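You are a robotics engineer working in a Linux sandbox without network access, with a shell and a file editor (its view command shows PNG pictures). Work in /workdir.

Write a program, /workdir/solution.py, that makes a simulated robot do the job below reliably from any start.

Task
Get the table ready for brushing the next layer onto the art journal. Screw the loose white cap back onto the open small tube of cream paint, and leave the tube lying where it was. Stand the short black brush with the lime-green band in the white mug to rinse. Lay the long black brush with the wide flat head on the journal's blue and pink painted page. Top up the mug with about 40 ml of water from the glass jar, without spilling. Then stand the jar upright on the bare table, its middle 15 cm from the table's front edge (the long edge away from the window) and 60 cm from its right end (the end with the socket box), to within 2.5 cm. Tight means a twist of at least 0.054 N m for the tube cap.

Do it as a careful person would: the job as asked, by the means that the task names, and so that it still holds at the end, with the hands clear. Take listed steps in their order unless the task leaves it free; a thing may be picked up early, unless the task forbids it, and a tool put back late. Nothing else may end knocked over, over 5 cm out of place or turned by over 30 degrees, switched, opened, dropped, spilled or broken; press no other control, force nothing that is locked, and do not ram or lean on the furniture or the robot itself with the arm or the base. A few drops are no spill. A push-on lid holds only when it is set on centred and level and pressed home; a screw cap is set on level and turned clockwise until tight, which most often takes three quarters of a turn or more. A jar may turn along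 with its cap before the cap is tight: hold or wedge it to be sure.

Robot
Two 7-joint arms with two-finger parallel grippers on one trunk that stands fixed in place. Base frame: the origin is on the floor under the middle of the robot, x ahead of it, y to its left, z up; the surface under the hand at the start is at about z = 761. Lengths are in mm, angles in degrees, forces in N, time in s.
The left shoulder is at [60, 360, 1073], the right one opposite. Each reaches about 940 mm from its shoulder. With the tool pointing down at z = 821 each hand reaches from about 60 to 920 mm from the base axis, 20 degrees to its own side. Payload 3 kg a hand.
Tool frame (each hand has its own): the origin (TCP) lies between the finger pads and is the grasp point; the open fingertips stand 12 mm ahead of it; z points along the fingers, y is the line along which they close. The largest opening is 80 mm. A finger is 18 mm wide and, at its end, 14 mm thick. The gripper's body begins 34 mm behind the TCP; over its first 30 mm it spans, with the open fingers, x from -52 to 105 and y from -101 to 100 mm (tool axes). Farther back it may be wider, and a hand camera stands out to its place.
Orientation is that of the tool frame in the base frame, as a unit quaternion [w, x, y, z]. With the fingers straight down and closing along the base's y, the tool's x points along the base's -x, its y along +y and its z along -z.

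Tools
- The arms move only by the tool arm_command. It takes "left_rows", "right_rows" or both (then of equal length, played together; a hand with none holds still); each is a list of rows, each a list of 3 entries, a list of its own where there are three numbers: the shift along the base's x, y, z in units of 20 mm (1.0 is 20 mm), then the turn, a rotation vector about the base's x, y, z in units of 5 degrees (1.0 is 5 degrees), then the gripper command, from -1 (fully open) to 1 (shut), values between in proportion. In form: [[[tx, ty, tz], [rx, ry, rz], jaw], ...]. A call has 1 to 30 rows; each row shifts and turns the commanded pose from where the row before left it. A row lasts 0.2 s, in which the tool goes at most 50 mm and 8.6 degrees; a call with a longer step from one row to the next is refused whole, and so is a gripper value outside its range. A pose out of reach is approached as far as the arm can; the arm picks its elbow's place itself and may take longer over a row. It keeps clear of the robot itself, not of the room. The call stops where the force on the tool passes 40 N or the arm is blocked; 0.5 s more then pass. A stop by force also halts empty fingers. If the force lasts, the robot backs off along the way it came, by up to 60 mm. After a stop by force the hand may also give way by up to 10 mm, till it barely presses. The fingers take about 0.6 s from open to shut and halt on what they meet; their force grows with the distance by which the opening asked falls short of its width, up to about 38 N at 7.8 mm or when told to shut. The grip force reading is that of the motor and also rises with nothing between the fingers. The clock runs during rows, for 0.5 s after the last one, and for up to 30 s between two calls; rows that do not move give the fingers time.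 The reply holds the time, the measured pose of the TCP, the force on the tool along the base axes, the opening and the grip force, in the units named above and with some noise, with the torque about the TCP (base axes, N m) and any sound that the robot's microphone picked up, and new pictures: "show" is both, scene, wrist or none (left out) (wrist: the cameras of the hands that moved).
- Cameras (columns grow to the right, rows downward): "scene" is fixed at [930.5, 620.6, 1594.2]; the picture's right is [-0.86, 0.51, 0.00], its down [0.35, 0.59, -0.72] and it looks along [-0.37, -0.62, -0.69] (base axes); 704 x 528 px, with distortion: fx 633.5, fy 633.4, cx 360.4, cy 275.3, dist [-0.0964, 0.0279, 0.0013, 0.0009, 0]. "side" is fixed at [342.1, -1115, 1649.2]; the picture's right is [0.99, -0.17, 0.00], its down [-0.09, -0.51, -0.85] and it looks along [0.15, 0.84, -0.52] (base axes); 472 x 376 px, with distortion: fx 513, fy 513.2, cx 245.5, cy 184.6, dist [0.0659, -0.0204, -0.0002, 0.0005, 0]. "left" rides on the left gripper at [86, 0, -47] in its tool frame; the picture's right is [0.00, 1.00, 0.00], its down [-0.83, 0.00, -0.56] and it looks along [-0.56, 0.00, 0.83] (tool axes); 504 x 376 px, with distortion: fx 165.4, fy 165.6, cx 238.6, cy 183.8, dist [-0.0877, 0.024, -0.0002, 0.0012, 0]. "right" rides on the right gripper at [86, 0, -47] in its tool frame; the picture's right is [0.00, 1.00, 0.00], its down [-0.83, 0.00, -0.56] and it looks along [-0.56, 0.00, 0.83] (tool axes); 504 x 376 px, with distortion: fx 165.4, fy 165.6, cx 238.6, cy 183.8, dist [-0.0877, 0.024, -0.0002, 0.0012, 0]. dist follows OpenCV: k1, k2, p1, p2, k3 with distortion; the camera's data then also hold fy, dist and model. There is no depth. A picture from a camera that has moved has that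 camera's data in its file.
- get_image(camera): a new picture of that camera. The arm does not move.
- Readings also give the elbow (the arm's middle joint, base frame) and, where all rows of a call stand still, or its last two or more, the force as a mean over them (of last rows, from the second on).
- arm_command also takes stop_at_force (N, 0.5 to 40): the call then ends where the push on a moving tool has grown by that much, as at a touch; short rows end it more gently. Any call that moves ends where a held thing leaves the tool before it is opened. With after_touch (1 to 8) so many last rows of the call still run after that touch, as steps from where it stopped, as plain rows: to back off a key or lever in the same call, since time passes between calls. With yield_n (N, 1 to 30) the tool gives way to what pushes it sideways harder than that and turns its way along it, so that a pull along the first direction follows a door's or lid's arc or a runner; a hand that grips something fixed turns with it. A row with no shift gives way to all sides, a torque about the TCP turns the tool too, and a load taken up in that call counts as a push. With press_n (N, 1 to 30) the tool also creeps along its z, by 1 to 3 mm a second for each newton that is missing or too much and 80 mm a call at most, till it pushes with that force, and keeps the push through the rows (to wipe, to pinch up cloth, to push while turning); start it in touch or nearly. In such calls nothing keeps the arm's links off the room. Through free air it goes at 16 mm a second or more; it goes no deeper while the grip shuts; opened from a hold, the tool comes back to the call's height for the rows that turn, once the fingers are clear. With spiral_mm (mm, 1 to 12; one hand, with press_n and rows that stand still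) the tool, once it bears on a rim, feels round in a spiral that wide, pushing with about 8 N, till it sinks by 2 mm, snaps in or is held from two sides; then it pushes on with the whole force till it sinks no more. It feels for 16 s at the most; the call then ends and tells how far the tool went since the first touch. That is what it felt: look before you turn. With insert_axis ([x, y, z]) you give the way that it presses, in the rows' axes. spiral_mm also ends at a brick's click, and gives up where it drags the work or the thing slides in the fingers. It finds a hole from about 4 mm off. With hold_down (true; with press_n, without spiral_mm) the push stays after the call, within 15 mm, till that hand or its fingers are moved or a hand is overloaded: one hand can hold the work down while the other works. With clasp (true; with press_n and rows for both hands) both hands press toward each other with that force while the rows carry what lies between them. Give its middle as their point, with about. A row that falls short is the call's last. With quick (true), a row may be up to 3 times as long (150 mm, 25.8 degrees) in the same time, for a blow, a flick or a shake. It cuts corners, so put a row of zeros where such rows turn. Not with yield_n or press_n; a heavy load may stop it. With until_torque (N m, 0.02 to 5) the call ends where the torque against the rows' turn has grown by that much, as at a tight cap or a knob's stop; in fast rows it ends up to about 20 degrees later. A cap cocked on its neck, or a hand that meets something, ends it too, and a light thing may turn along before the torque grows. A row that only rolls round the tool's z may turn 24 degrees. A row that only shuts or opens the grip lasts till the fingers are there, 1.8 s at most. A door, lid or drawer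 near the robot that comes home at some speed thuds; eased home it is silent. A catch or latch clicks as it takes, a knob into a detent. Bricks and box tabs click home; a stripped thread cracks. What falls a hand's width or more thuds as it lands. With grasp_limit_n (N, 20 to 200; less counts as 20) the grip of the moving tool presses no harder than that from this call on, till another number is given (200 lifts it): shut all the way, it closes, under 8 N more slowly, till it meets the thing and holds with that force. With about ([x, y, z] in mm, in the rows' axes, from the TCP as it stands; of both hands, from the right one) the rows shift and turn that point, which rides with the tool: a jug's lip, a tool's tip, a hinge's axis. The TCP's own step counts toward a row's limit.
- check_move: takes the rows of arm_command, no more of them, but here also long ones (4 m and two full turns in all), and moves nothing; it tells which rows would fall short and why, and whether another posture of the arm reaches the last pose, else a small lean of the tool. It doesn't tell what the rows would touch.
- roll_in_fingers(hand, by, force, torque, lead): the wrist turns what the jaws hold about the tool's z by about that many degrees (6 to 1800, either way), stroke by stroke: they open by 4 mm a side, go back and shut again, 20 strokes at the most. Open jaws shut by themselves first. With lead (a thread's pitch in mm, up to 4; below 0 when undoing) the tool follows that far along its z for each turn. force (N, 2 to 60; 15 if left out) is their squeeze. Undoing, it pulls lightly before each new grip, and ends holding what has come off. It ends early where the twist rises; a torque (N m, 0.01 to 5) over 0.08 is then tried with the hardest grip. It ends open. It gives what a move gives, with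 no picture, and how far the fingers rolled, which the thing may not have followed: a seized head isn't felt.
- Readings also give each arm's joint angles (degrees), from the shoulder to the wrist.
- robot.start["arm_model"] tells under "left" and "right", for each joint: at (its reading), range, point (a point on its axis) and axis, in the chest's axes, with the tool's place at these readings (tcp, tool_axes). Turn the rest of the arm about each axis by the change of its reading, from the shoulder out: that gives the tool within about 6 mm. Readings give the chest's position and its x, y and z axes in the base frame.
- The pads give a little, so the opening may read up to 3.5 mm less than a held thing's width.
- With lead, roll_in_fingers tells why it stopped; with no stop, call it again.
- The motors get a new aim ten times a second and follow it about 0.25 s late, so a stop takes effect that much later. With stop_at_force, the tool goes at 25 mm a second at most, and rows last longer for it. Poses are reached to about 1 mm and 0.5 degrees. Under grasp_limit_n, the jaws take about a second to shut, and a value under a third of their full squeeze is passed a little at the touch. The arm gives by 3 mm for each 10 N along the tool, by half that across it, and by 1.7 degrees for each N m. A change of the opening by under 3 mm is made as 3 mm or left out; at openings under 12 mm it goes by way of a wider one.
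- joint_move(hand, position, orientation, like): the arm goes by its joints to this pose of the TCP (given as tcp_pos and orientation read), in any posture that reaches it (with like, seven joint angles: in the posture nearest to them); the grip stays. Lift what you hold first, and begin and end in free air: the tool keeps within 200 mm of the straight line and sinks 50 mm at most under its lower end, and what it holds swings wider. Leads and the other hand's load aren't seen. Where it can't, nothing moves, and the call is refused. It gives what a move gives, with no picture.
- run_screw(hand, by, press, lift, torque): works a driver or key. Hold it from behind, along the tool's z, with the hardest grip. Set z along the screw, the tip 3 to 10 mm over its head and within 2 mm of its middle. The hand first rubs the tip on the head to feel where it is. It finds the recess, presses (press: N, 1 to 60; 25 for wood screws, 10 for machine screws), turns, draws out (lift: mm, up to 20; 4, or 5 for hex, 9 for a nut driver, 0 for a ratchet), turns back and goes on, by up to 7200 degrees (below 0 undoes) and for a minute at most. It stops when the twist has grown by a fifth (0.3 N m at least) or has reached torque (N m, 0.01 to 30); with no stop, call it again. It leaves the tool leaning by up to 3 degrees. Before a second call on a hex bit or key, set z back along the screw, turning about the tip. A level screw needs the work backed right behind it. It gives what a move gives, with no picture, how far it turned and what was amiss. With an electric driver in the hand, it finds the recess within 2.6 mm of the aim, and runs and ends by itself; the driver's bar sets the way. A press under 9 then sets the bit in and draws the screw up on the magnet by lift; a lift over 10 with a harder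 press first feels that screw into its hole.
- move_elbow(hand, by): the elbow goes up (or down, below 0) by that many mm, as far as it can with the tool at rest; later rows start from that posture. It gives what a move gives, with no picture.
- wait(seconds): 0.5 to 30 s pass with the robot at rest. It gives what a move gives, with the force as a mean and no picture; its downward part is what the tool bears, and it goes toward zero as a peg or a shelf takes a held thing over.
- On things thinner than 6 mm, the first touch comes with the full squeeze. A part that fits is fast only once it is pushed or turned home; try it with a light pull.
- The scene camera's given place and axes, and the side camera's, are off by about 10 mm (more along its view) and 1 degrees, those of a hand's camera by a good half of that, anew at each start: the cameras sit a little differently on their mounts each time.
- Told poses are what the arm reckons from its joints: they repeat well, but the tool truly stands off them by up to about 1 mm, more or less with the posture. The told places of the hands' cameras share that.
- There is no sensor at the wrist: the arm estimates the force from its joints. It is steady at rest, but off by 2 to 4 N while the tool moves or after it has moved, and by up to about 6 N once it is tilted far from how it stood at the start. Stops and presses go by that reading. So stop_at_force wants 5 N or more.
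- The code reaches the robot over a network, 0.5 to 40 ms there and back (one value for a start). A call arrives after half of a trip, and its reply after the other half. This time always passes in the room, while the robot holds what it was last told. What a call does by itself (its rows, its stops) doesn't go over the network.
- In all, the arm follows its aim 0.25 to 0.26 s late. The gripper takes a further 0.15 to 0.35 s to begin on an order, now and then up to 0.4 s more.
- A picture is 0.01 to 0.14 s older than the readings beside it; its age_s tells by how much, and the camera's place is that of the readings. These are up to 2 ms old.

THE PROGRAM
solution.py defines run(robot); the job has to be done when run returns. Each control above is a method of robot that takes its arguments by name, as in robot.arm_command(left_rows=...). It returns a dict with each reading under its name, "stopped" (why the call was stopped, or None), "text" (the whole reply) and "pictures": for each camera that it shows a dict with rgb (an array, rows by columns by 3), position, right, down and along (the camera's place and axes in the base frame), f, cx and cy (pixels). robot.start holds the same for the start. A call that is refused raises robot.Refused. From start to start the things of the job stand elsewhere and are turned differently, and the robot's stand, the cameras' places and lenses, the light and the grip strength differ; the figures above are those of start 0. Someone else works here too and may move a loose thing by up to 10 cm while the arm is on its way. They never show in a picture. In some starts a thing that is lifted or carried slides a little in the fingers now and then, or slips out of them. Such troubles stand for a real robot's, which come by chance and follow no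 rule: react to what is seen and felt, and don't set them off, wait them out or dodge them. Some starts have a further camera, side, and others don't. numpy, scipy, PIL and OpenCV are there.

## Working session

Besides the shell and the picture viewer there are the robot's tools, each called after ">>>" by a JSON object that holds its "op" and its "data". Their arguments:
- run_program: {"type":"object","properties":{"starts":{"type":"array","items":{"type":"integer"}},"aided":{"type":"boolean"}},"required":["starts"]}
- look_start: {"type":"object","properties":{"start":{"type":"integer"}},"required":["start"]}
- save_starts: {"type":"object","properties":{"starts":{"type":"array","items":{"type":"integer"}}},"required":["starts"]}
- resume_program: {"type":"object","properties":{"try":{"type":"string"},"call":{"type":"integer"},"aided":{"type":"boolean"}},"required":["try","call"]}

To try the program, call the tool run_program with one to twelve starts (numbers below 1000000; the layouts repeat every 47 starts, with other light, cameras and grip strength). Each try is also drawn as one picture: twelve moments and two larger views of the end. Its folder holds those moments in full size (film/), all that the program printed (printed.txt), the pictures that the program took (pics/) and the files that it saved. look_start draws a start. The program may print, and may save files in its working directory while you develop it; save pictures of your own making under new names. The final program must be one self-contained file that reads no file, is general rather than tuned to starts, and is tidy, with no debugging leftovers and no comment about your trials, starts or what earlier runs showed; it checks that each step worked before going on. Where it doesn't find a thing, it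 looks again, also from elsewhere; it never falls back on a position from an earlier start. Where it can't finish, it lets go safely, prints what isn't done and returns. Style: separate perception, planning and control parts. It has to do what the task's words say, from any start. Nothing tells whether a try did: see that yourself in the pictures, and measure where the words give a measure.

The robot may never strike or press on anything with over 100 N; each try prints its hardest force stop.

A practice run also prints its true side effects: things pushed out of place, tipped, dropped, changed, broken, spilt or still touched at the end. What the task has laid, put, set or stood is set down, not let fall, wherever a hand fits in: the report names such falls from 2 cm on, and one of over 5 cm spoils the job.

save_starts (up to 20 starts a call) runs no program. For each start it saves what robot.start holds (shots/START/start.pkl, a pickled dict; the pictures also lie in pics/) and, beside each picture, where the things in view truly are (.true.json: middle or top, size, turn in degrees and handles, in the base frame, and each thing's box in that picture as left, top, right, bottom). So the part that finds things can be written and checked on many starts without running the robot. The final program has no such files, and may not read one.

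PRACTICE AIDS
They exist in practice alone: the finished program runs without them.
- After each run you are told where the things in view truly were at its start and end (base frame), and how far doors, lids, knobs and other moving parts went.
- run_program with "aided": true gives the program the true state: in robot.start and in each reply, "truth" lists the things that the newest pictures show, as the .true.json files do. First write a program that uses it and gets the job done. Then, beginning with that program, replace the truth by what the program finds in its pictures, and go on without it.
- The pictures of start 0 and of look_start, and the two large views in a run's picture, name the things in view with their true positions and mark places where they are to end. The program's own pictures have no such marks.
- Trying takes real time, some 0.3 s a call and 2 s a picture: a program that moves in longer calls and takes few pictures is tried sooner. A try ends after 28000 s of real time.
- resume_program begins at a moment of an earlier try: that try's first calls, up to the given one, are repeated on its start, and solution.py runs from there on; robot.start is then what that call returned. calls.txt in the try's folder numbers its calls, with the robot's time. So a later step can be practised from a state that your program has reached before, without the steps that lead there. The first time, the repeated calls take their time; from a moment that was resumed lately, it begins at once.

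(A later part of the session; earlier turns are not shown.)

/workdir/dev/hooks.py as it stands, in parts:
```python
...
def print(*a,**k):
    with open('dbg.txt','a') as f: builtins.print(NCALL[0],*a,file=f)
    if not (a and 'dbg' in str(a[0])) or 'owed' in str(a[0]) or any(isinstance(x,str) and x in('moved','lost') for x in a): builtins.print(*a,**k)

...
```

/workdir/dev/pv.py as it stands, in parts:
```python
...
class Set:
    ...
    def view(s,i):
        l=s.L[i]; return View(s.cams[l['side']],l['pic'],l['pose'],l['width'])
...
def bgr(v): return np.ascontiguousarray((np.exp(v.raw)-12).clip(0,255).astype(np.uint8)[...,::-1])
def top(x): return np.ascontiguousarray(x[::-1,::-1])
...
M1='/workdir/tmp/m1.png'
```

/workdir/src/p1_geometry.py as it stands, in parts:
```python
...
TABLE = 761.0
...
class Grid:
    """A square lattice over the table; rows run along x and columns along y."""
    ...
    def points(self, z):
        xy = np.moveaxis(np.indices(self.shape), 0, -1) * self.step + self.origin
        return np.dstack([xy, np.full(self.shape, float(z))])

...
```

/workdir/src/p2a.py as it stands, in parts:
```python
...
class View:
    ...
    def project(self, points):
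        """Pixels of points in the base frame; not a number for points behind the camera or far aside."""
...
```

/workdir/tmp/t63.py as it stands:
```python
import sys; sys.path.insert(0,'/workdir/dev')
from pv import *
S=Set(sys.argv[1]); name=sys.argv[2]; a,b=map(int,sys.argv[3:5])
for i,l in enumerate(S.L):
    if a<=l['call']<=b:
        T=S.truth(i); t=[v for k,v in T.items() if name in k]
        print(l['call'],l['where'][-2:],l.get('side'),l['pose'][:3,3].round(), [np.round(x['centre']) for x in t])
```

```bash
cd /workdir && sed -n 1,285p src/p3_planning.py
```

```text
# ======================================================================================
# Planning
# ======================================================================================

TRAVEL_HEIGHT = 330.0
FINGER_TIP, FINGER_HALF_WIDTH, FINGER_THICKNESS = 12.0, 9.0, 14.0
CAP_GRIP_HEIGHT, TUBE_GRIP_HEIGHT, TUBE_GRIP_AHEAD = 13.5, 14.5, 18.0
NECK_IN_HAND = np.array([TUBE_GRIP_AHEAD - TUBE_LENGTH / 2, 0.0, 1.2])
CAPPING_YAW = 100.0
CAPPING_AXES = tool_axes(CAPPING_YAW)
LEANING_TILT, LEANING = 20.0, {"back": 40.0, "least": 70.0}
POURING_TILTS = {"brim": 38.0, "flowing": 62.0, "peak": 84.0}
ELBOW_SWING = np.array([-0.7, 0, 1, 0, -0.8, 0, 0])
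PEERING_HEIGHT = 55.0
WEIR_RATE, WEIR_HOLDS_BACK = 0.00206, 6.0
JAR_GRIP_HEIGHT, JAR_NECK_GRIP_HEIGHT, JAR_LIFTS = 84.0, 124.5, (34.0, 115.0)


def box_points(low, high, spacing):
    axes = [np.linspace(a, b, int(np.ceil((b - a) / spacing)) + 1) for a, b in zip(low, high)]
    points = np.stack(combinations(*axes), -1)
    return points[((points == low) | (points == high)).any(1)]


HAND_BODY = np.vstack([box_points([-24, -102, -100], [24, 102, -34], 24),
                       box_points([-52, -22, -85], [-26, 22, -34], 26),
                       box_points([62, -24, -95], [106, 24, -34], 24)]
                      + [ring(52, z, 12) for z in (-110, -140, -170)])
ARM_BALL = np.vstack([ring(62, 0, 12), ring(44, -44, 8), [[0, 0, -62]]])
JAR_SHELL = np.vstack([ring(JAR_RADIUS, z, 16) for z in (0, 24, 48, 72, 96)]
                      + [ring(JAR_NECK, z, 16) for z in (112, JAR_HEIGHT)])


def finger_points(opening):
    inner = opening / 2
    one = np.vstack([box_points([-FINGER_HALF_WIDTH, inner, -8], [FINGER_HALF_WIDTH, inner + FINGER_THICKNESS, FINGER_TIP], 10),
                     box_points([-10, inner, -34], [10, inner + 26, -20], 20)])
    return np.vstack([one, one * [1, -1, 1]])


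POURING_HAND = np.vstack([HAND_BODY, finger_points(2 * JAR_RADIUS)])


class Arm:
    """Kinematics of one arm, for many postures at once."""

    def __init__(self, model, chest, side):
        self.side = side
        self.rest = np.radians(model["at"])
        self.low, self.high = np.radians(model["range"]).T
        self.points = carried(chest, np.array(model["point"]))
        self.axes = unit(model["axis"]) @ chest[:3, :3].T
        self.tool = chest @ pose(model["tcp"], Rotation.from_matrix(np.transpose(model["tool_axes"])).as_matrix())
        self.cross = np.array([np.cross(np.eye(3), axis) for axis in self.axes])
        self.shoulder = self.points[0]

    def forward(self, q):
        """The tool's pose and each joint's point and axis."""
        axes, origin = np.tile(np.eye(3), (len(q), 1, 1)), np.zeros((len(q), 3))
        joints, spins = [], []
        for angle, point, axis, cross in zip((q - self.rest).T[..., None, None], self.points, self.axes, self.cross):
            joints.append(axes @ point + origin)
            spins.append(axes @ axis)
            axes = axes @ (np.eye(3) + np.sin(angle) * cross + (1 - np.cos(angle)) * (cross @ cross))
            origin = joints[-1] - axes @ point
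        return pose(origin, axes) @ self.tool, np.stack(joints, 1), np.stack(spins, 1)

    def approach(self, q, goal, rounds):
        """Least joint motion towards the goal, as the robot makes it; joint limits are not applied."""
        lever = 200.0
        for remaining in range(rounds, -1, -1):
            tool, joints, spins = self.forward(q)
            shift, spin = difference(tool, goal)
            error = np.hstack([shift, lever * np.radians(spin)])
            if not remaining:
                return q, np.linalg.norm(error, axis=1), joints
            rates = np.concatenate([np.cross(spins, tool[:, None, :3, 3] - joints), lever * spins], 2)
            damping = np.eye(6) * (25 + 0.02 * (error ** 2).sum(1))[:, None, None]
            step = (rates @ np.linalg.solve(np.swapaxes(rates, 1, 2) @ rates + damping, error[..., None]))[..., 0]
            q = q + step * np.minimum(1, 0.4 / np.abs(step).max(1).clip(1e-9))[:, None]

    def postures(self, goals, swivels=0.0, twists=0.0):
        """One posture for each goal, found from an elbow swung sideways by the swivel and a twisted forearm."""
        q = np.tile([0.0, 40, 0, 95, 0, 50, 0], (len(goals), 1))
        q[:, 0], q[:, 4] = yaw_of(goals[:, :3, 3] - self.shoulder), twists
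        q = np.radians(q + np.multiply.outer(swivels, ELBOW_SWING))
        facing = np.swapaxes(self.forward(q)[0][:, :3, :3], 1, 2) @ goals[:, :3, :3]
        q[:, 6] = np.arctan2(facing[:, 1, 0] - facing[:, 0, 1], facing[:, 0, 0] + facing[:, 1, 1])
        q, error, _ = self.approach(q, goals, 22)
        middle = (self.low + self.high) / 2
        return middle + np.radians(wrap(np.degrees(q - middle))), error

    def strain(self, q, joints):
        """Cost of nearing a joint limit, full stretch, full fold or the trunk; infinite beyond them."""
        room, elbow = np.degrees(np.minimum(q - self.low, self.high - q)), np.degrees(q[:, 3])
        room[:, 3] = np.minimum(elbow - 30, room[:, 3] - 6)
        inward = (200 - joints[:, 3, 1] * np.sign(self.shoulder[1])).clip(0)
        cost = ((1 - room / 15).clip(0) ** 2).sum(1) * 4 + ((elbow - 143).clip(0) / 10) ** 2 + (inward / 100) ** 2
        return np.where(room.min(1) < 2, np.inf, cost)

    def reaches(self, goals):
        """Whether upper arm and forearm are long enough for these tool poses."""
        elbow, wrist = self.points[3], self.points[5]
        x, y, z = carried(np.linalg.inv(self.tool), wrist[None])[0]
        shoulder = np.einsum("...i,...ij->...j", self.shoulder - goals[..., :3, 3], goals[..., :3, :3])
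        needed = np.hypot(np.hypot(shoulder[..., 0], shoulder[..., 1]) - np.hypot(x, y), shoulder[..., 2] - z)
        return needed < np.linalg.norm(elbow - self.shoulder) + np.linalg.norm(wrist - elbow) - 1.5


class Relief:
    """Heights of all that stands on the table, grown sideways and upwards by ever wider margins."""
    GRID = Grid(160, 1120, -720, 720, 2.0)
    MARGINS = ((4.0, 2.0), (8.0, 5.0), (16.0, 10.0))
    CLUTTER_DOUBT = 8.0

    def __init__(self, scene, without=()):
        self.xy = self.GRID.points(0)[..., :2]
        self.height = np.zeros(self.GRID.shape, np.float32)
        for name, spot in scene.things.items():
            if name not in without:
                self.add_thing(name, spot)
        if scene.standing_brush is not None and "short brush" not in without:
            foot, top = scene.standing_brush - UP * TABLE
            self.add_rod((foot + top) / 2 + UP * 6, top + UP * 6, 8)
        clutter = 0 * self.height if scene.clutter is None else scene.clutter[CLUTTER_GRID.cells(self.xy)]
        certain = np.maximum(self.height, clutter - self.CLUTTER_DOUBT)
        self.height = np.maximum(self.height, clutter)
        self.grown = [self.grow(certain, 0, 0)] + [self.grow(self.height, *margin) for margin in self.MARGINS]

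    def add_thing(self, name, spot):
        if name == "page":
            self.lift(on_page(spot, self.xy, -3), PAGE_HEIGHT)
        elif name == "mug":
            self.add_rod(spot.point(MUG_HEIGHT), spot.point(MUG_HEIGHT), MUG_RADIUS)
            self.add_rod(spot.point(MUG_HEIGHT - 8), spot.point(MUG_HEIGHT - 14, MUG_HANDLE - 8), 9)
        elif name == "jar":
            self.add_rod(spot.point(JAR_HEIGHT), spot.point(JAR_HEIGHT), JAR_RADIUS)
        elif name == "cap":
            self.add_rod(spot.point(CAP_HEIGHT), spot.point(CAP_HEIGHT), CAP_RADIUS)
        elif name == "tube":
            self.add_rod(spot.point(15, 20 - TUBE_LENGTH / 2), spot.point(38, TUBE_LENGTH / 2 - 15), 22)
        else:
            half, radius = BRUSH_LENGTH[name] / 2, BRUSH_RADIUS[name]
            self.add_rod(spot.point(2 * radius + 1, -half), spot.point(2 * radius + 1, half), radius + 1)

    def add_rod(self, a, b, radius):
        span, offset = (b - a)[:2], self.xy - a[:2]
        share = (offset @ span / max(span @ span, 1e-9)).clip(0, 1)
        self.lift(np.linalg.norm(offset - share[..., None] * span, axis=-1) <= radius, a[2] + share * (b[2] - a[2]))

    def lift(self, where, height):
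        self.height = np.maximum(self.height, np.where(where, height, 0)).astype(np.float32)

    def grow(self, height, sideways, upwards):
        size = 2 * int(sideways / self.GRID.step) + 1
        grown = cv2.dilate(height, cv2.getStructuringElement(cv2.MORPH_ELLIPSE, (size, size)))
        return np.where(grown > 0, grown + upwards + TABLE, -np.inf)

    def risk(self, points, costs, floor):
        """For each set of points, the cost of the narrowest margin that it enters."""
        cells, z = self.GRID.cells(points), points[..., 2]
        risk = np.where((z < TABLE + floor).any(-1), np.inf, 0.0)
        for grown, cost in zip(self.grown, costs):
            risk = np.maximum(risk, np.where((z < grown[cells]).any(-1), cost, 0.0))
        return risk

    def hand_risk(self, poses, opening):
        return (self.risk(carried(poses, HAND_BODY), (np.inf, 8, 3, 0.8), 9)
                + self.risk(carried(poses, finger_points(opening)), (np.inf, 1.5, 0.5, 0), 0))

    def load_risk(self, poses, load):
        return self.risk(carried(poses, load), (np.inf, 1, 0.3, 0), -3)

    def arm_risk(self, joints):
        elbow, wrist, flange = joints[:, 3], joints[:, 4], joints[:, 6]
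        balls = np.stack([flange, wrist] + [wrist + (elbow - wrist) * share for share in (0.2, 0.4, 0.7, 1.0)], 1)
        return self.risk((balls[:, :, None] + ARM_BALL).reshape(len(joints), -1, 3), (np.inf, np.inf, np.inf, 2), 10)

    def is_free(self, points):
        return np.isinf(self.grown[-1][self.GRID.cells(points)]).all(-1)


@dataclass
class Options:
    """Many routes of one shape for one arm: named tool poses in order, and what each route costs."""
    arm: Arm
    poses: dict
    cost: np.ndarray
    opening: float
    tightest: str
    load: np.ndarray = None
    loaded: tuple = ()
    notes: dict = field(default_factory=dict)
    twists: tuple = (0.0,)
    drifts: tuple = ()

    def subset(self, chosen):
        return replace(self, poses=entries(self.poses, chosen), cost=self.cost[chosen], notes=entries(self.notes, chosen),
                       load=None if self.load is None else self.load[chosen])

    def risk(self, relief, poses, names):
        risk = relief.hand_risk(poses, self.opening)
        return risk + relief.load_risk(poses, self.load) if set(names) <= set(self.loaded) else risk

    def screened(self, relief):
        """The routes whose named poses are near enough and clear, cheapest first."""
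        options = self.subset(np.all([self.arm.reaches(p) for p in self.poses.values()], 0) & np.isfinite(self.cost))
        risk = np.zeros(len(options.cost))
        for name in sorted(self.poses, key=lambda name: name != self.tightest):
            risk = np.maximum(risk, options.risk(relief, options.poses[name], [name]))
            options, risk = options.subset(np.isfinite(risk)), risk[np.isfinite(risk)]
        return options.subset(np.argsort(options.cost + risk, kind="stable"))

    def traced(self, relief, q, names):
        """Follows the named poses from the postures q; gives the postures at each and the worst cost on the way."""
        postures, worst = {names[0]: q}, np.zeros(len(q))
        for a, b in zip(names, names[1:]):
            shift, spin = difference(self.poses[a], self.poses[b])
            steps = int(max(np.linalg.norm(shift, axis=1).max() / 30, np.linalg.norm(spin, axis=1).max() / 10)) + 1
            for share in np.arange(1, steps + 1) / steps:
                goals = between(self.poses[a], self.poses[b], share)
                q, error, joints = self.arm.approach(q, goals, 4)
                cost = self.arm.strain(q, joints) + relief.arm_risk(joints) + self.risk(relief, goals, [a, b])
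                worst = np.maximum(worst, np.where(error > 2, np.inf, cost))
            postures[b] = q
        return postures, worst

    def cost_if_drifting(self, relief, q):
        """The worst cost, up to a bound, should the elbow stand swung aside by the drifts from the postures q."""
        names, worst = list(self.poses), np.zeros(len(q))
        for drift in self.drifts:
            swung = self.arm.approach(q + np.radians(drift * ELBOW_SWING), self.poses[names[0]], 4)[0]
            worst = np.maximum(worst, self.traced(relief, swung, names)[1])
        return worst.clip(None, 5)


@dataclass
class Route:
    """One chosen route, with the arm's posture at each named pose."""
    side: str
    poses: dict
    postures: dict
    cost: float
    opening: float
    notes: dict


def entries(table, index):
    return {name: column[index] for name, column in table.items()}


def feasible_routes(options, relief, posture=None, batches=4, size=60):
    """Traces the most promising options. With a posture the routes begin in it, else in the best of several."""
    options, routes = options.screened(relief), []
    names = list(options.poses)
    pivot = 0 if posture is not None else names.index(options.tightest)
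    if posture is None and len(options.cost):
        options = options.subset(np.arange(min(len(options.cost), 1500)))
        options = options.subset(options.arm.postures(options.poses[options.tightest], np.zeros(len(options.cost)))[1] < 12)
    for first in range(0, min(len(options.cost), batches * size), size):
        if routes and min(route.cost for route in routes) < options.cost[first] + 1:
            break
        index = np.arange(first, min(first + size, len(options.cost)))
        if posture is None:
            index, swivels, twists = combinations(index, [-70.0, -35.0, 0.0, 35.0, 70.0], options.twists)
            q, error = options.arm.postures(options.poses[options.tightest][index], swivels, twists)
            usable = (error < 0.5) & np.isfinite(options.arm.strain(q, options.arm.forward(q)[1]))
            index, q = index[usable], q[usable]
        else:
            q = np.tile(posture, (len(index), 1))
        if not len(index):
            continue
        batch = options.subset(index)
        earlier, cost_before = batch.traced(relief, q, names[pivot::-1])
        later, cost_after = batch.traced(relief, q, names[pivot:])
        cost = np.maximum(cost_before, cost_after)
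        usable = np.isfinite(cost)
        if usable.any():
            cost[usable] = np.maximum(cost[usable], batch.subset(usable).cost_if_drifting(relief, earlier[names[0]][usable]))
        cost += batch.cost
        routes += [Route(options.arm.side, entries(batch.poses, i), entries(earlier | later, i), cost[i], options.opening,
                         entries(batch.notes, i))
                   for i in np.flatnonzero(usable)]
    return sorted(routes, key=lambda route: route.cost)
```

```bash
cd /workdir && sed -n 425,585p src/p3_planning.py; sed -n 1,18p src/p4_control.py; sed -n 255,315p src/p4_control.py; sed -n 397,483p src/p4_control.py
```

```text
def brush_grip(scene, name, shape):
    """Pinches of a lying brush, one for each row of shape: distance from the tip, pitch, roll, cant and skew.

    Also gives where the brush's tip and end then are in the tool frame, and the way to a close journal edge.
    """
    brush, length, radius = scene.things[name], BRUSH_LENGTH[name], BRUSH_RADIUS[name]
    reach, pitch, roll, cant, skew = shape.T
    page = scene.things["page"]
    floor = TABLE + PAGE_HEIGHT * on_page(page, brush.point(0.0))
    opening = brush_opening(np.abs(skew).max())
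    axes = turn(brush.along, cant) @ tool_axes(brush.yaw, pitch, roll)
    lowest = (finger_points(opening) @ np.swapaxes(axes, 1, 2))[..., 2].min(1)
    upward = turn(brush.along, cant) @ UP
    position = brush.point(floor + radius, length / 2 - reach) + upward * ((0.8 - radius - lowest) / upward[:, 2])[:, None]
    held = carried(np.linalg.inv(pose(position, axes)), brush.point(floor + radius, [length / 2, -length / 2]))
    outward = heading(brush.yaw + 90) * np.sign((page.point(0.0) - position) @ heading(brush.yaw + 90))[:, None]
    along, gaps = combinations([-FINGER_HALF_WIDTH, FINGER_HALF_WIDTH], np.arange(0, 30, 0.25))
    blocked = on_page(page, position[:, None] + along[:, None] * brush.along + gaps[:, None] * outward[:, None], 1.0)
    slack = np.where(blocked & (floor == TABLE), gaps, np.inf).min(1) - FINGER_THICKNESS - radius
    squeeze = (opening / 2 - radius - 0.45 * slack).clip(0, opening / 2 - radius + 0.5)
    return pose(position - outward * squeeze[:, None], turn(UP, skew) @ axes), held, outward * (squeeze > 2)[:, None]


def brush_opening(skew):
    return 22.0 + 0.4 * abs(skew)


def shove_by_turning(relief, grips, held, skew):
    """How far a brush may push something aside as a skewed pinch turns it."""
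    rod = carried(grips, rod_points(held))
    travel = np.linalg.norm(rod - grips[:, None, :3, 3], axis=-1) * abs(np.radians(skew))
    return (travel * (relief.grown[1][relief.GRID.cells(rod)] > TABLE + 2 * PAGE_HEIGHT)).max(1)


def brush_grip_options(arm, scene, relief, name, from_tip, cost_of, skew):
    shape = np.stack(combinations(from_tip, [0.0, -12, 12, -22, 22, -30, 30, -37, 37, -44, 44], [0.0, 180],
                                  np.array([0.0, -1.3, 1.3]) * BRUSH_RADIUS[name], [skew]), -1)
    grips, held, _ = brush_grip(scene, name, shape)
    riding_up = (np.abs(shape[:, 1]) > 15) * ((np.abs(shape[:, 1]) + abs(skew) - 60).clip(0) / 15) ** 2
    cost = cost_of(shape[:, 0]) + (shape[:, 1] / 25) ** 2 + np.abs(shape[:, 3]) / 4 + (skew / 20) ** 2 + riding_up
    cost += shove_by_turning(relief, grips, held, skew) / 8
    return Options(arm, descent(arm, grips, shifted(grips, UP * 40)), cost, brush_opening(skew), "final",
                   notes={"held": held, "shape": shape})


def rod_points(ends):
    return ends[..., :1, :] + np.linspace(0, 1, 24)[:, None] * (ends[..., 1:, :] - ends[..., :1, :])


def brush_hull(name, held):
    """Points round a held brush, in the tool frame."""
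    return (rod_points(held)[:, None] + points_at(0, [-2.6, 2.6], [-1.6, 1.6]) * BRUSH_RADIUS[name]).reshape(-1, 3)


def plan_laying(arm, scene, name, held, middles, yaws, cost):
    """Lays a held brush level with its middle at one of the given points."""
    along = unit(held[0] - held[1])
    across = unit(np.array([0.0, 1, 0]) - along * along[1])
    normal = np.cross(along, across)
    sign = -np.sign(normal[2])
    axes = turn(UP, yaws) @ np.stack([along, across * sign, normal * sign])
    finals = pose(middles + UP * BRUSH_RADIUS[name] - axes @ held.mean(0), axes)
    lowest = carried(finals, finger_points(10))[..., 2].min(1)
    finals = shifted(finals, UP * (middles[:, 2] + 0.8 - lowest).clip(0)[:, None])
    options = Options(arm, descent(arm, finals, shifted(finals, UP * 40)), cost, 24, "final",
                      np.tile(rod_points(held), (len(cost), 1, 1)), ("entry", "above", "near", "final"),
                      {"middle": middles, "yaw": yaws})
    return cheapest([feasible_routes(options, Relief(scene, [name]))])


def plan_laying_aside(arm, scene, name, held):
    """Lays a brush on the bare table near the robot, where it is easy to take again."""
    yaw, x, y = combinations([0.0, 30, -30, 60, -60, 90, -90], [40.0, 0], [0.0, 60, -60, -120])
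    middles = scene.jar_goal.point(TABLE) + np.stack([x, y, 0 * x], -1)
    footprints = middles[:, None] + np.linspace(-125, 125, 14)[:, None] * heading(yaw)[:, None]
    cost = np.where(Relief(scene, [name]).is_free(footprints), np.abs(yaw) / 90 + np.abs(y) / 100, np.inf)
    return plan_laying(arm, scene, name, held, middles, yaw, cost)


def plan_laying_on_page(arm, scene, held):
    page = scene.things["page"]
    slant, flip, aside = combinations([27.0, -27, 15, -15, 0], [0.0, 180], [0.0, -15, 15])
    middles = page.point(TABLE + PAGE_HEIGHT) + aside[:, None] * heading(page.yaw + 90)
    cost = (27 - np.abs(slant)) / 20 + np.abs(aside) / 10
    return plan_laying(arm, scene, "long brush", held, middles, page.yaw + slant + flip, cost)


def plan_head_touch(arms, scene):
    """Lowers the shut fingers onto the ferrule of the laid long brush, which settles its head flat."""
    brush, relief = scene.things["long brush"], Relief(scene, ["long brush"])
    swerve, pitch, roll = combinations(np.arange(0.0, 360, 45), [0.0, 10, 20, 32], [0.0, 180])
    axes = tool_axes(brush.yaw + swerve, pitch, roll)
    tips = np.array([[x, 0, FINGER_TIP] for x in (-FINGER_HALF_WIDTH, FINGER_HALF_WIDTH)]) @ np.swapaxes(axes, 1, 2)
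    contact = np.where(pitch[:, None] > 0, tips[np.arange(len(tips)), tips[..., 2].argmin(1)], tips.mean(1))
    finals = pose(brush.point(TABLE + PAGE_HEIGHT + 4, BRUSH_LENGTH["long brush"] / 2 - 25) - contact, axes)
    cost = pitch / 15 * (1 + 2 * (swerve % 180 > 0))
    return cheapest(feasible_routes(Options(arm, descent(arm, finals, shifted(finals, UP * 26)), cost, 0, "final"), relief)
                    for arm in arms.values())


def leaning_brush(scene, azimuth, lean):
    """The tip and the end of the short brush in the mug, with its tip near the wall that it leans away from."""
    foot = scene.things["mug"].point(TABLE + MUG_FLOOR + 3) - heading(azimuth) * (MUG_BORE - 13)
    axis = heading(azimuth) * np.sin(np.radians(lean))[..., None] + UP * np.cos(np.radians(lean))[..., None]
    return np.stack([foot, foot + axis * BRUSH_LENGTH["short brush"]], -2)


def standing_options(arm, scene, held, azimuth_costs):
    """Ways to stand the held short brush in the mug; azimuth_costs rates the sides that it may lean to."""
    index, lean, spin = combinations(np.arange(len(azimuth_costs)), [31.0, 24, 17, 11], np.arange(0.0, 360, 15))
    azimuth = index * 360.0 / len(azimuth_costs)
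    ends = leaning_brush(scene, azimuth, lean)
    down, along = unit(ends[:, 0] - ends[:, 1]), unit(held[0] - held[1])
    across = unit(np.array([0.0, 1, 0]) - along * along[1])
    level = np.einsum("nij,nj->ni", turn(down, spin), heading(azimuth + 90))
    axes = np.stack([down, level, np.cross(down, level)], -1) @ np.stack([along, across, np.cross(along, across)])
    finals = pose(ends[:, 0] - axes @ held[0], axes)
    centred = scene.things["mug"].point(TABLE + MUG_HEIGHT + 20) - ends[:, 0]
    near, clear = shifted(finals, centred), shifted(finals, -32 * axes[..., 2])
    inward = axes[..., 1] * np.sign(((arm.shoulder - ends[:, 1]) * axes[..., 1]).sum(1, keepdims=True))
    poses = {"entry": overhead(arm, near, TABLE + TRAVEL_HEIGHT + 30), "near": near, "final": finals,
             "clear": clear, "away": shifted(clear, UP * 90), "aside": shifted(clear, UP * 100 + inward * [80, 80, 0])}
    cost = azimuth_costs[index] + (31 - lean) / 10 + np.where(axes[:, 2, 2] > -0.1, np.inf, 1.5 * (1 + axes[:, 2, 2]))
    return Options(arm, poses, cost, 30, "final", np.tile(rod_points(held), (len(cost), 1, 1)), ("entry", "near"),
                   {"ends": ends, "azimuth": azimuth, "lean": lean})


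def plan_standing(arm, scene, held, azimuth_costs, relief=None):
    relief = relief or Relief(scene, ["short brush"])
    return cheapest([feasible_routes(standing_options(arm, scene, held, azimuth_costs), relief)])


def plan_brush_grip(arms, scene, name, from_tip, cost_of, sequel, skews=(0.0,)):
    """The cheapest pinch of a brush, given a planner for what is then done with it."""
    relief = Relief(scene, [name])
    routes = [route for arm in arms.values() for skew in skews
              for route in feasible_routes(brush_grip_options(arm, scene, relief, name, from_tip, cost_of, skew), relief, size=250)]
    return with_sequel(routes, lambda route: (route.side, *route.notes["shape"]),
                       lambda route: sequel(arms[route.side], route.notes["held"]))


def plan_short_brush_grip(arms, scene, azimuth_costs):
    """Takes the short brush near the end of its handle, so that it can be stood in the mug."""
    relief = Relief(scene, ["short brush"])
    return plan_brush_grip(arms, scene, "short brush", [152.0, 140, 162], lambda reach: abs(reach - 152) / 15,
                           lambda arm, held: plan_standing(arm, scene, held, azimuth_costs, relief))


def plan_any_brush_grip(arms, scene, name):
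    """Takes an awkwardly placed brush wherever the fingers fit, to lay it aside."""
    return plan_brush_grip(arms, scene, name, [90.0, 70, 50, 30, 110, 130, 150], lambda reach: ((reach - 90) / 40) ** 2,
                           lambda arm, held: plan_laying_aside(arm, scene, name, held), (0, 20, -20, 35, -35, 48, -48, 60, -60))


def plan_long_brush_grip(arms, scene):
    return plan_brush_grip(arms, scene, "long brush", [110.0, 85, 135, 60, 160, 185], lambda reach: ((reach - 110) / 35) ** 2,
                           lambda arm, held: plan_laying_on_page(arm, scene, held), (0, 20, -20, 35, -35))


# ======================================================================================
# Control
# ======================================================================================

SURVEY_HEIGHT = 245.0
SURVEY = {"left": [(410, 250, 0, -20, 0), (560, 110, -45, -12, 0), (650, 350, -20, -12, 0), (740, 110, 35, -10, 0),
                   (800, 200, 20, 25, 180)],
          "right": [(400, -190, 0, -22, 0), (400, -450, -80, -10, 0), (640, -330, -20, -12, 0), (570, -70, 45, -12, 0),
                    (760, -90, 70, -5, 0), (800, -260, 0, 25, 180)]}
SECOND_SURVEY = {"left": [(380, 420, -30, -15, 0), (400, 60, -20, -25, 0), (620, 230, 40, -20, 0), (760, 300, -40, 0, 0),
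                          (790, 50, -15, 20, 180)],
                 "right": [(380, -330, 30, -15, 0), (520, -520, -20, -20, 0), (560, -200, -30, -20, 0), (740, -420, 40, 0, 0),
                           (800, -130, 15, 20, 180)]}
ATTEMPTS, TRIES = 16, 5
GENTLE_GRIP, FULL_GRIP = 20, 200
POUR_TOLERANCE, LEAST_POUR = 5.0, 11.0


        return views

    def make_way_for(self, hand):
        for other in self.hands.values():
            if other is not hand and not other.load:
                other.park()

    def enter(self, route, name):
        """Brings the route's hand to the first pose of the route, in the planned posture."""
        if route is None:
            raise Mishap(f"there is no safe way for the {name}")
        hand = self.hands[route.side]
        self.make_way_for(hand)
        hand.rise()
        hand.swing(route.poses["entry"], route.postures["entry"])
        return hand

    def close_in(self, name, plan):
        """Comes down to just over a thing, looking on the way; plans anew if something has been moved.

        Gives the hand, the route and the shift and turn by which the thing was found off its planned place.
        """
        for _ in range(TRIES):
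            planned, route = dict(self.scene.things), plan()
            hand, views = self.enter(route, name), []
            if not hand.load:
                hand.open(route.opening)
            for stage in [stage for stage in ("entry", "above", "near") if stage in route.poses]:
                if views:
                    hand.glide(route.poses[stage])
                views.append(self.look(hand))
                if not self.sight.follow(name, views) and stage != "entry":
                    raise Mishap(f"the {name} is no longer where it was")
                if any(spot.differs(planned[other]) for other, spot in self.scene.things.items()):
                    break
            else:
                return hand, route, displacement(name, planned[name], self.scene.things[name])
        raise Mishap(f"the {name} could not be approached")

    def fetch(self, name, plan, least, most):
        """Takes a round thing or the tube, checks its width and lifts it; gives the hand and its route."""
        hand, route, correction = self.close_in(name, plan)
        near, final, lifted = (correction @ route.poses[stage] for stage in ("near", "final", "lifted"))
        hand.glide(near, between(near, final, 0.2), shift=15.0)
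        if hand.feel(final, slow=6) > 3:
            hand.glide(near, shift=15.0)
            raise Mishap(f"the fingers met something on the way to the {name}")
        hand.shut()
        width = hand.width
        if not least < width < most:
            hand.open(route.opening)
            hand.glide(near, shift=15.0)
            raise Mishap(f"the fingers closed to {width:.0f} mm on the {name}")
        if name == "jar":
            hand.shut(FULL_GRIP)
        spot, hand.load = self.scene.things.pop(name), Load(name, width, route.notes.get("held"))
        if name == "tube" and self.tube_home is None:
            self.tube_home = spot
        hand.glide(lifted, shift=10.0)
        return hand, route

    # ---- the brushes

    def fetch_brush(self, name, plan):
        """Takes a lying brush. A slanting pinch may only turn it towards the fingers; then it is pinched again."""
        for _ in range(TRIES):
            hand, route, _ = self.close_in(name, plan)
            (grip,), (held,), (to_journal,) = brush_grip(self.scene, name, route.notes["shape"][None])
            self.reach_beside_brush(hand, grip, to_journal)
            height = hand.pose[2, 3]
            hand.shut()
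            if 2.5 < hand.width < 20 and hand.pose[2, 3] - height < 1.5:
                hand.load = Load(name, hand.width, held, self.look(hand))
                del self.scene.things[name]
                hand.glide(shifted(hand.pose, UP * 40), shift=12.0)
                return hand
            hand.open(route.opening)
            hand.glide(route.poses["near"], route.poses["above"], shift=20.0)
            self.sight.follow(name, [self.look(hand)])
        raise Mishap(f"the fingers did not get hold of the {name}")

    @staticmethod
    def reach_beside_brush(hand, grip, to_journal):
        """Lowers the fingertips till they touch; close to the journal, they feel for the gap beside it."""
        for remaining in range(TRIES if to_journal.any() else 0, -1, -1):
            hand.glide(shifted(grip, UP * 22), shifted(grip, UP * 16), shift=12.0)
            gap = hand.feel(shifted(grip, -UP * 4), slow=20, force=5.0) - 4
            if gap < 3 or not remaining:
                return
            grip = shifted(grip, to_journal * (-1.3 if gap > 7 else 0.9))
            hand.glide(shifted(hand.pose, UP * 10))

    def lay_brush(self, hand, route, correction):
        name = hand.load.name
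        near, final = correction @ route.poses["near"], correction @ route.poses["final"]
        hand.glide(near)
        hand.feel(final, slow=14)
        hand.open(route.opening)
        hand.glide(near, shift=20.0)
        hand.glide(shifted(near, UP * 80))
        laid = correction @ frame_of(Spot(*route.notes["middle"][:2], route.notes["yaw"]))
        self.confirm(name, hand, Spot(*laid[:2, 3], yaw_of(laid[:3, 0])), 30, [self.look(hand)])

    def lay_brush_aside(self, hand):
        route = plan_laying_aside(hand.arm, self.scene, hand.load.name, hand.load.held)
        self.enter(route, hand.load.name).glide(route.poses["above"])
        self.lay_brush(hand, route, np.eye(4))

    def stand_short_brush(self):
        scene = self.scene
        if scene.standing_brush is not None:
            return
        sides = rate_leaning_sides(self.arms, scene)
        if plan_short_brush_grip(self.arms, scene, sides) is None:
            self.lay_brush_aside(self.fetch_brush("short brush", lambda: plan_any_brush_grip(self.arms, scene, "short brush")))
        hand = self.fetch_brush("short brush", lambda: plan_short_brush_grip(self.arms, scene, sides))
        _, route, correction = self.close_in("mug", lambda: plan_standing(hand.arm, scene, hand.load.held, sides))
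        near, final, clear, away, aside = (correction @ route.poses[stage] for stage in ("near", "final", "clear", "away", "aside"))
        hand.glide(near)
        if band_has_shifted(hand.load.first_view, self.look(hand)):
            raise Mishap("the short brush has swung in the fingers")
        if hand.feel(final, slow=8) > 8:
            hand.glide(near, shift=15.0)
            raise Mishap("the short brush did not go down into the mug")
        hand.open(route.opening)
        hand.glide(clear, shift=8.0)
        views = [self.look(hand)]
        hand.glide(away, aside)
        scene.standing_brush = find_standing_brush(views + [self.look(hand)], scene.things["mug"], 0.48)
        if scene.standing_brush is None:
            raise Mishap("the short brush is not seen in the mug")

    def lay_long_brush(self):
        scene = self.scene
        hand = self.fetch_brush("long brush", lambda: plan_long_brush_grip(self.arms, scene))
        _, route, correction = self.close_in("page", lambda: plan_laying_on_page(hand.arm, scene, hand.load.held))
        self.lay_brush(hand, route, correction)
        route = plan_head_touch(self.arms, scene)
        if route:
            hand = self.enter(route, "long brush")
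            hand.open(0)
            hand.glide(route.poses["above"], route.poses["near"])
            hand.feel(route.poses["final"], slow=20, force=5.0)
            hand.glide(route.poses["above"], shift=20.0)
            self.confirm("long brush", hand, scene.things["long brush"], 25, [self.look(hand)])

    # ---- the water
```

```bash
cd /workdir && python tmp/t63.py 37_77 "spare clip" 1 611 | grep -v "\[\]" | head -40; cat tmp/fl.py; grep -n "brush_grip\|short brush" runs/035_start30/dbg.txt | cut -c1-200;  grep -n "brush_grip\|short brush" runs/03[0-3]_start30/dbg.txt | cut -c1-200
```

```text
import sys; sys.path.insert(0,'/workdir/tmp')
from lg import *
import numpy as np
r,a,b=sys.argv[1],int(sys.argv[2]),int(sys.argv[3])
for c,n,k,rep in calls(r):
    if a<=c<=b and n!='get_image':
        s='left' if 'left_rows' in k or k.get('hand')=='left' else 'right' if 'right_rows' in k or k.get('hand')=='right' else (sys.argv[4] if len(sys.argv)>4 else 'left')
        o={x:y for x,y in k.items() if 'rows' not in x and x not in('position','orientation','like')}
        print(c,n,s,len(k.get(s+'_rows',[])),o,rep.get(s+'_tcp_pos'),'F',rep.get(s+'_ft_force'),'w',rep.get(s+'_grip_width'),rep.get(s+'_grip_force'),(rep.get('stopped') or '')[:90])
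7:44   dbg found short brush [940.6 194.7  94.7] 0.56
19:164   dbg found short brush [962.5 205.1 133.8] 0.58
21:179   dbg short brush left [ 30. -30.   0.   0.  20.] w 9.4 rise 0.5
23:208   dbg short brush right [152.   0.   0.   0.   0.] w 5.8 rise 0.0
7:44   dbg found short brush [940.3 194.7  94.6] 0.56
19:164   dbg found short brush [963.3 205.2 133.9] 0.57
21:179   dbg short brush left [ 30. -30.   0.   0.  20.] w 9.6 rise 0.1
23:208   dbg short brush right [152.   0.   0.   0.   0.] w 5.8 rise 0.1
```

```bash
cd /workdir && ls -d runs/*_start30 runs/*_start77; cat runs/035_start30/printed.txt | head -30; cat dev/pv.py | head -60
```

```text
runs/017_start30
runs/020_start30
runs/021_start30
runs/022_start30
runs/033_start30
runs/035_start30
runs/036_start77
runs/037_start77
  STOP 92 roll_in_fingers the twist at the wrist rose to the torque asked for
  STOP 119 arm_command stopped in row 1 (left hand): the held thing left the tool; the commanded pose is now the measured one
trouble: stopped in row 1 (left hand): the held thing left the tool; the commanded pose is now the measured one
  dbg owed 40.0 201.9 0.0
  dbg owed -2.4 159.5 0.0
all done
cpu 57
import sys,pickle,os,time,glob,warnings
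os.environ['OMP_NUM_THREADS']='1'; os.environ['OPENBLAS_NUM_THREADS']='1'
sys.path.insert(0,'/workdir/tmp')
from lg import looks,calls,rundir,index,sheet
from mont import mont
__name__='pv'; sys.modules.setdefault('pv',sys.modules.get('pv'))
for f in ['p1_geometry.py']+sorted(os.path.basename(x) for x in glob.glob('/workdir/src/p2?.py')):
    exec(compile(open('/workdir/src/'+f).read(),f,'exec'))
exec(compile(open('/workdir/src/p3_planning.py').read(),'p3','exec')); exec(open('/workdir/dev/truthscene.py').read())
np.set_printoptions(linewidth=220,suppress=True,precision=2)
RUNS=['15_5','17_11','17_16','17_30','23_47','23_49','23_54','23_56','23_60','23_66']
class Set:
    def __init__(s,run,fresh=False):
        s.run=run; s.L=looks(run); s.cams={'left':Camera(),'right':Camera()}
        f=f'/workdir/tmp/cal_{run}.pkl'
        if os.path.exists(f) and not fresh:
            d=pickle.load(open(f,'rb')); s.table=d['table']
            for k in s.cams: s.cams[k].mount,s.cams[k].cast=d[k]
        else:
            V=[s.view(i) for i in range(11)]; calibrate(V); balance_colours(V); s.table=761
            pickle.dump({'table':s.table}|{k:(c.mount,c.cast) for k,c in s.cams.items()},open(f,'wb'))
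        s.log=calls(run)
    def view(s,i):
        l=s.L[i]; return View(s.cams[l['side']],l['pic'],l['pose'],l['width'])
    def survey(s): return [s.view(i) for i in range(11)]
    def truth(s,i):
        T={}
        for c,n,k,r in s.log:
            if c>s.L[i]['call']: break
            for t in r.get('truth') or []:
                n=t['name']
                if n=='tube cap' and not(33<max(t['size'])<40 and min(t['size'])>17 and sorted(t['size'])[1]>33): continue
                T[n]=t
        return T
    def spots(s,i=10): return spots_from_truth(list(s.truth(i).values()))
    def where(s,*names): return [i for i,l in enumerate(s.L) if all(n in l['where'] for n in names)]
def show(x): return np.ascontiguousarray(np.nan_to_num(np.exp(x[...,:3])-12).clip(0,255).astype(np.uint8)[...,::-1])
def bgr(v): return np.ascontiguousarray((np.exp(v.raw)-12).clip(0,255).astype(np.uint8)[...,::-1])
def top(x): return np.ascontiguousarray(x[::-1,::-1])
def heat(x,lo,hi): return cv2.applyColorMap((np.nan_to_num((x-lo)/(hi-lo)).clip(0,1)*255).astype(np.uint8),cv2.COLORMAP_TURBO)
def crop(v,points,size=200,margin=1.25,draw=()):
    uv=v.project(np.asarray(points,float).reshape(-1,3)); uv=uv[np.isfinite(uv[:,0])]
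    if not len(uv): return np.zeros((size,size,3),np.uint8)
    c=(uv.max(0)+uv.min(0))/2; h=min(260,max(8,np.ptp(uv,axis=0).max()/2*margin)); k=size/2/h
    M=np.array([[k,0,size/2-k*c[0]],[0,k,size/2-k*c[1]]]); im=cv2.warpAffine(bgr(v),M,(size,size),flags=cv2.INTER_CUBIC)
    for pts,col in draw:
        for p in v.project(np.asarray(pts,float).reshape(-1,3)):
            if np.isfinite(p[0]) and abs(p).max()<2000: cv2.circle(im,tuple(np.rint((M@[*p,1])).astype(int).tolist()),1,col,-1)
    return im
M1='/workdir/tmp/m1.png'
```

```bash
cd /workdir && cat > tmp/t70.py <<'E'
import sys; sys.path.insert(0,'/workdir/dev')
from pv import *
S=Set('37_77')
ims=[]
for i,l in enumerate(S.L):
    if l['call'] in (20,257,260,263,270,278,281,288,296,299,306,314,317,322,329,340):
        v=S.view(i)
        g=Grid(860,1100,60,340,1.0)
        uv=v.project(g.points(TABLE+5).reshape(-1,3)).reshape(*g.shape,2).astype(np.float32)
        im=cv2.remap(bgr(v),np.nan_to_num(uv[...,0],nan=-1),np.nan_to_num(uv[...,1],nan=-1),cv2.INTER_LINEAR)
        im=top(im); cv2.putText(im,str(l['call']),(3,14),0,0.5,(0,255,0),1); ims.append(im)
while len(ims)%4: ims.append(ims[0]*0)
cv2.imwrite(M1,np.vstack([np.hstack(ims[i:i+4]) for i in range(0,len(ims),4)]))
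names=set()
for c,n,k,r in S.log:
    for t in r.get('truth') or []:
        if 'clip' in t['name'] and t['centre'][0]>850: names.add((t['name'],tuple(t['centre']),t.get('yaw'),c))
for n in sorted(names,key=lambda x:x[-1]): print(n)
E
python tmp/t70.py
```

```text
('clip lever', (1034.0, 202.0, 773.0), None, 18)
('clip lever', (1034.0, 202.0, 773.0), None, 19)
('clip lever', (1034.0, 202.0, 773.0), None, 20)
('clip lever', (1034.0, 202.0, 773.0), None, 81)
('clip lever', (1034.0, 202.0, 773.0), None, 82)
('clip lever', (1034.0, 202.0, 773.0), None, 83)
('clip lever', (1034.0, 202.0, 773.0), None, 165)
('clip lever', (1034.0, 202.0, 773.0), None, 166)
('clip lever', (1034.0, 202.0, 773.0), None, 167)
('clip lever', (1034.0, 202.0, 773.0), None, 258)
('bulldog clip', (1028.0, 212.0, 768.0), -60.0, 258)
('bulldog clip', (1028.0, 212.0, 768.0), -60.0, 259)
('clip lever', (1034.0, 202.0, 773.0), None, 259)
('clip lever', (1034.0, 202.0, 773.0), None, 260)
('bulldog clip', (1028.0, 212.0, 768.0), -60.0, 260)
('clip lever', (1034.0, 202.0, 773.0), None, 261)
('bulldog clip', (1028.0, 212.0, 768.0), -60.0, 261)
('clip lever', (1034.0, 202.0, 773.0), None, 262)
('bulldog clip', (1028.0, 212.0, 768.0), -60.0, 262)
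('clip lever', (1034.0, 202.0, 773.0), None, 263)
('bulldog clip', (1028.0, 212.0, 768.0), -60.0, 263)
('clip lever', (1034.0, 202.0, 773.0), None, 264)
('bulldog clip', (1028.0, 212.0, 768.0), -60.0, 264)
('clip lever', (1034.0, 202.0, 773.0), None, 265)
('bulldog clip', (1028.0, 212.0, 768.0), -60.0, 265)
('bulldog clip', (1028.0, 212.0, 768.0), -60.0, 266)
('clip lever', (1034.0, 202.0, 773.0), None, 266)
('clip lever', (1034.0, 202.0, 773.0), None, 267)
('bulldog clip', (1028.0, 212.0, 768.0), -60.0, 267)
('bulldog clip', (1028.0, 212.0, 768.0), -60.0, 268)
('clip lever', (1034.0, 202.0, 773.0), None, 268)
('clip lever', (1034.0, 202.0, 773.0), None, 269)
('bulldog clip', (1028.0, 212.0, 768.0), -60.0, 269)
('clip lever', (1034.0, 202.0, 773.0), None, 270)
('bulldog clip', (1028.0, 212.0, 768.0), -60.0, 270)
('clip lever', (1034.0, 202.0, 773.0), None, 276)
('bulldog clip', (1028.0, 212.0, 768.0), -60.0, 276)
('bulldog clip', (1028.0, 212.0, 768.0), -60.0, 277)
('clip lever', (1034.0, 202.0, 773.0), None, 277)
('bulldog clip', (1028.0, 212.0, 768.0), -60.0, 278)
('clip lever', (1034.0, 202.0, 773.0), None, 278)
('clip lever', (1034.0, 202.0, 773.0), None, 279)
('bulldog clip', (1028.0, 212.0, 768.0), -60.0, 279)
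('bulldog clip', (1028.0, 212.0, 768.0), -60.0, 280)
('clip lever', (1034.0, 202.0, 773.0), None, 280)
('clip lever', (1034.0, 202.0, 773.0), None, 281)
('bulldog clip', (1028.0, 212.0, 768.0), -60.0, 281)
('clip lever', (1034.0, 202.0, 773.0), None, 282)
('bulldog clip', (1028.0, 212.0, 768.0), -60.0, 282)
('clip lever', (1034.0, 202.0, 773.0), None, 283)
('bulldog clip', (1028.0, 212.0, 768.0), -60.0, 283)
('clip lever', (1034.0, 202.0, 773.0), None, 284)
('bulldog clip', (1028.0, 212.0, 768.0), -60.0, 284)
('bulldog clip', (1028.0, 212.0, 768.0), -60.0, 285)
('clip lever', (1034.0, 202.0, 773.0), None, 285)
('bulldog clip', (1028.0, 212.0, 768.0), -60.0, 286)
('clip lever', (1034.0, 202.0, 773.0), None, 286)
('bulldog clip', (1028.0, 212.0, 768.0), -60.0, 287)
('clip lever', (1034.0, 202.0, 773.0), None, 287)
('clip lever', (1034.0, 202.0, 773.0), None, 288)
('bulldog clip', (1028.0, 212.0, 768.0), -60.0, 288)
('bulldog clip', (1028.0, 212.0, 768.0), -60.0, 294)
('clip lever', (1034.0, 202.0, 773.0), None, 294)
('bulldog clip', (1028.0, 212.0, 768.0), -60.0, 295)
('clip lever', (1034.0, 202.0, 773.0), None, 295)
('clip lever', (1034.0, 202.0, 773.0), None, 296)
('bulldog clip', (1028.0, 212.0, 768.0), -60.0, 296)
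('bulldog clip', (1028.0, 212.0, 768.0), -60.0, 297)
('clip lever', (1034.0, 202.0, 773.0), None, 297)
('clip lever', (1034.0, 202.0, 773.0), None, 298)
('bulldog clip', (1028.0, 212.0, 768.0), -60.0, 298)
('bulldog clip', (1028.0, 212.0, 768.0), -60.0, 299)
('clip lever', (1034.0, 202.0, 773.0), None, 299)
('clip lever', (1034.0, 202.0, 773.0), None, 300)
('bulldog clip', (1028.0, 212.0, 768.0), -60.0, 300)
('bulldog clip', (1028.0, 212.0, 768.0), -60.0, 301)
('clip lever', (1034.0, 202.0, 773.0), None, 301)
('clip lever', (1039.0, 209.0, 773.0), None, 302)
('bulldog clip', (1033.0, 219.0, 768.0), -58.0, 302)
('clip lever', (1040.0, 210.0, 773.0), None, 303)
('bulldog clip', (1033.0, 220.0, 768.0), -58.0, 303)
('clip lever', (1040.0, 210.0, 773.0), None, 304)
('bulldog clip', (1033.0, 220.0, 768.0), -58.0, 304)
('bulldog clip', (1033.0, 220.0, 768.0), -58.0, 305)
('clip lever', (1040.0, 210.0, 773.0), None, 305)
('clip lever', (1040.0, 210.0, 773.0), None, 306)
('bulldog clip', (1033.0, 220.0, 768.0), -58.0, 306)
('clip lever', (1040.0, 210.0, 773.0), None, 312)
('bulldog clip', (1033.0, 220.0, 768.0), -58.0, 312)
('clip lever', (1040.0, 210.0, 773.0), None, 313)
('bulldog clip', (1033.0, 220.0, 768.0), -58.0, 313)
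('bulldog clip', (1033.0, 220.0, 768.0), -58.0, 314)
('clip lever', (1040.0, 210.0, 773.0), None, 314)
('clip lever', (1040.0, 210.0, 773.0), None, 315)
('bulldog clip', (1033.0, 220.0, 768.0), -58.0, 315)
('bulldog clip', (1033.0, 220.0, 768.0), -58.0, 316)
('clip lever', (1040.0, 210.0, 773.0), None, 316)
('clip lever', (1040.0, 210.0, 773.0), None, 317)
('bulldog clip', (1033.0, 220.0, 768.0), -58.0, 317)
('clip lever', (1040.0, 210.0, 773.0), None, 318)
('bulldog clip', (1033.0, 220.0, 768.0), -58.0, 318)
('clip lever', (1040.0, 210.0, 773.0), None, 319)
('bulldog clip', (1033.0, 220.0, 768.0), -58.0, 319)
('bulldog clip', (1057.0, 257.0, 768.0), -49.0, 320)
('clip lever', (1065.0, 248.0, 773.0), None, 320)
('clip lever', (1065.0, 248.0, 773.0), None, 321)
('bulldog clip', (1057.0, 257.0, 768.0), -49.0, 321)
('bulldog clip', (1057.0, 257.0, 768.0), -49.0, 322)
('clip lever', (1065.0, 248.0, 773.0), None, 322)
('bulldog clip', (1057.0, 257.0, 768.0), -49.0, 323)
('clip lever', (1065.0, 248.0, 773.0), None, 323)
```

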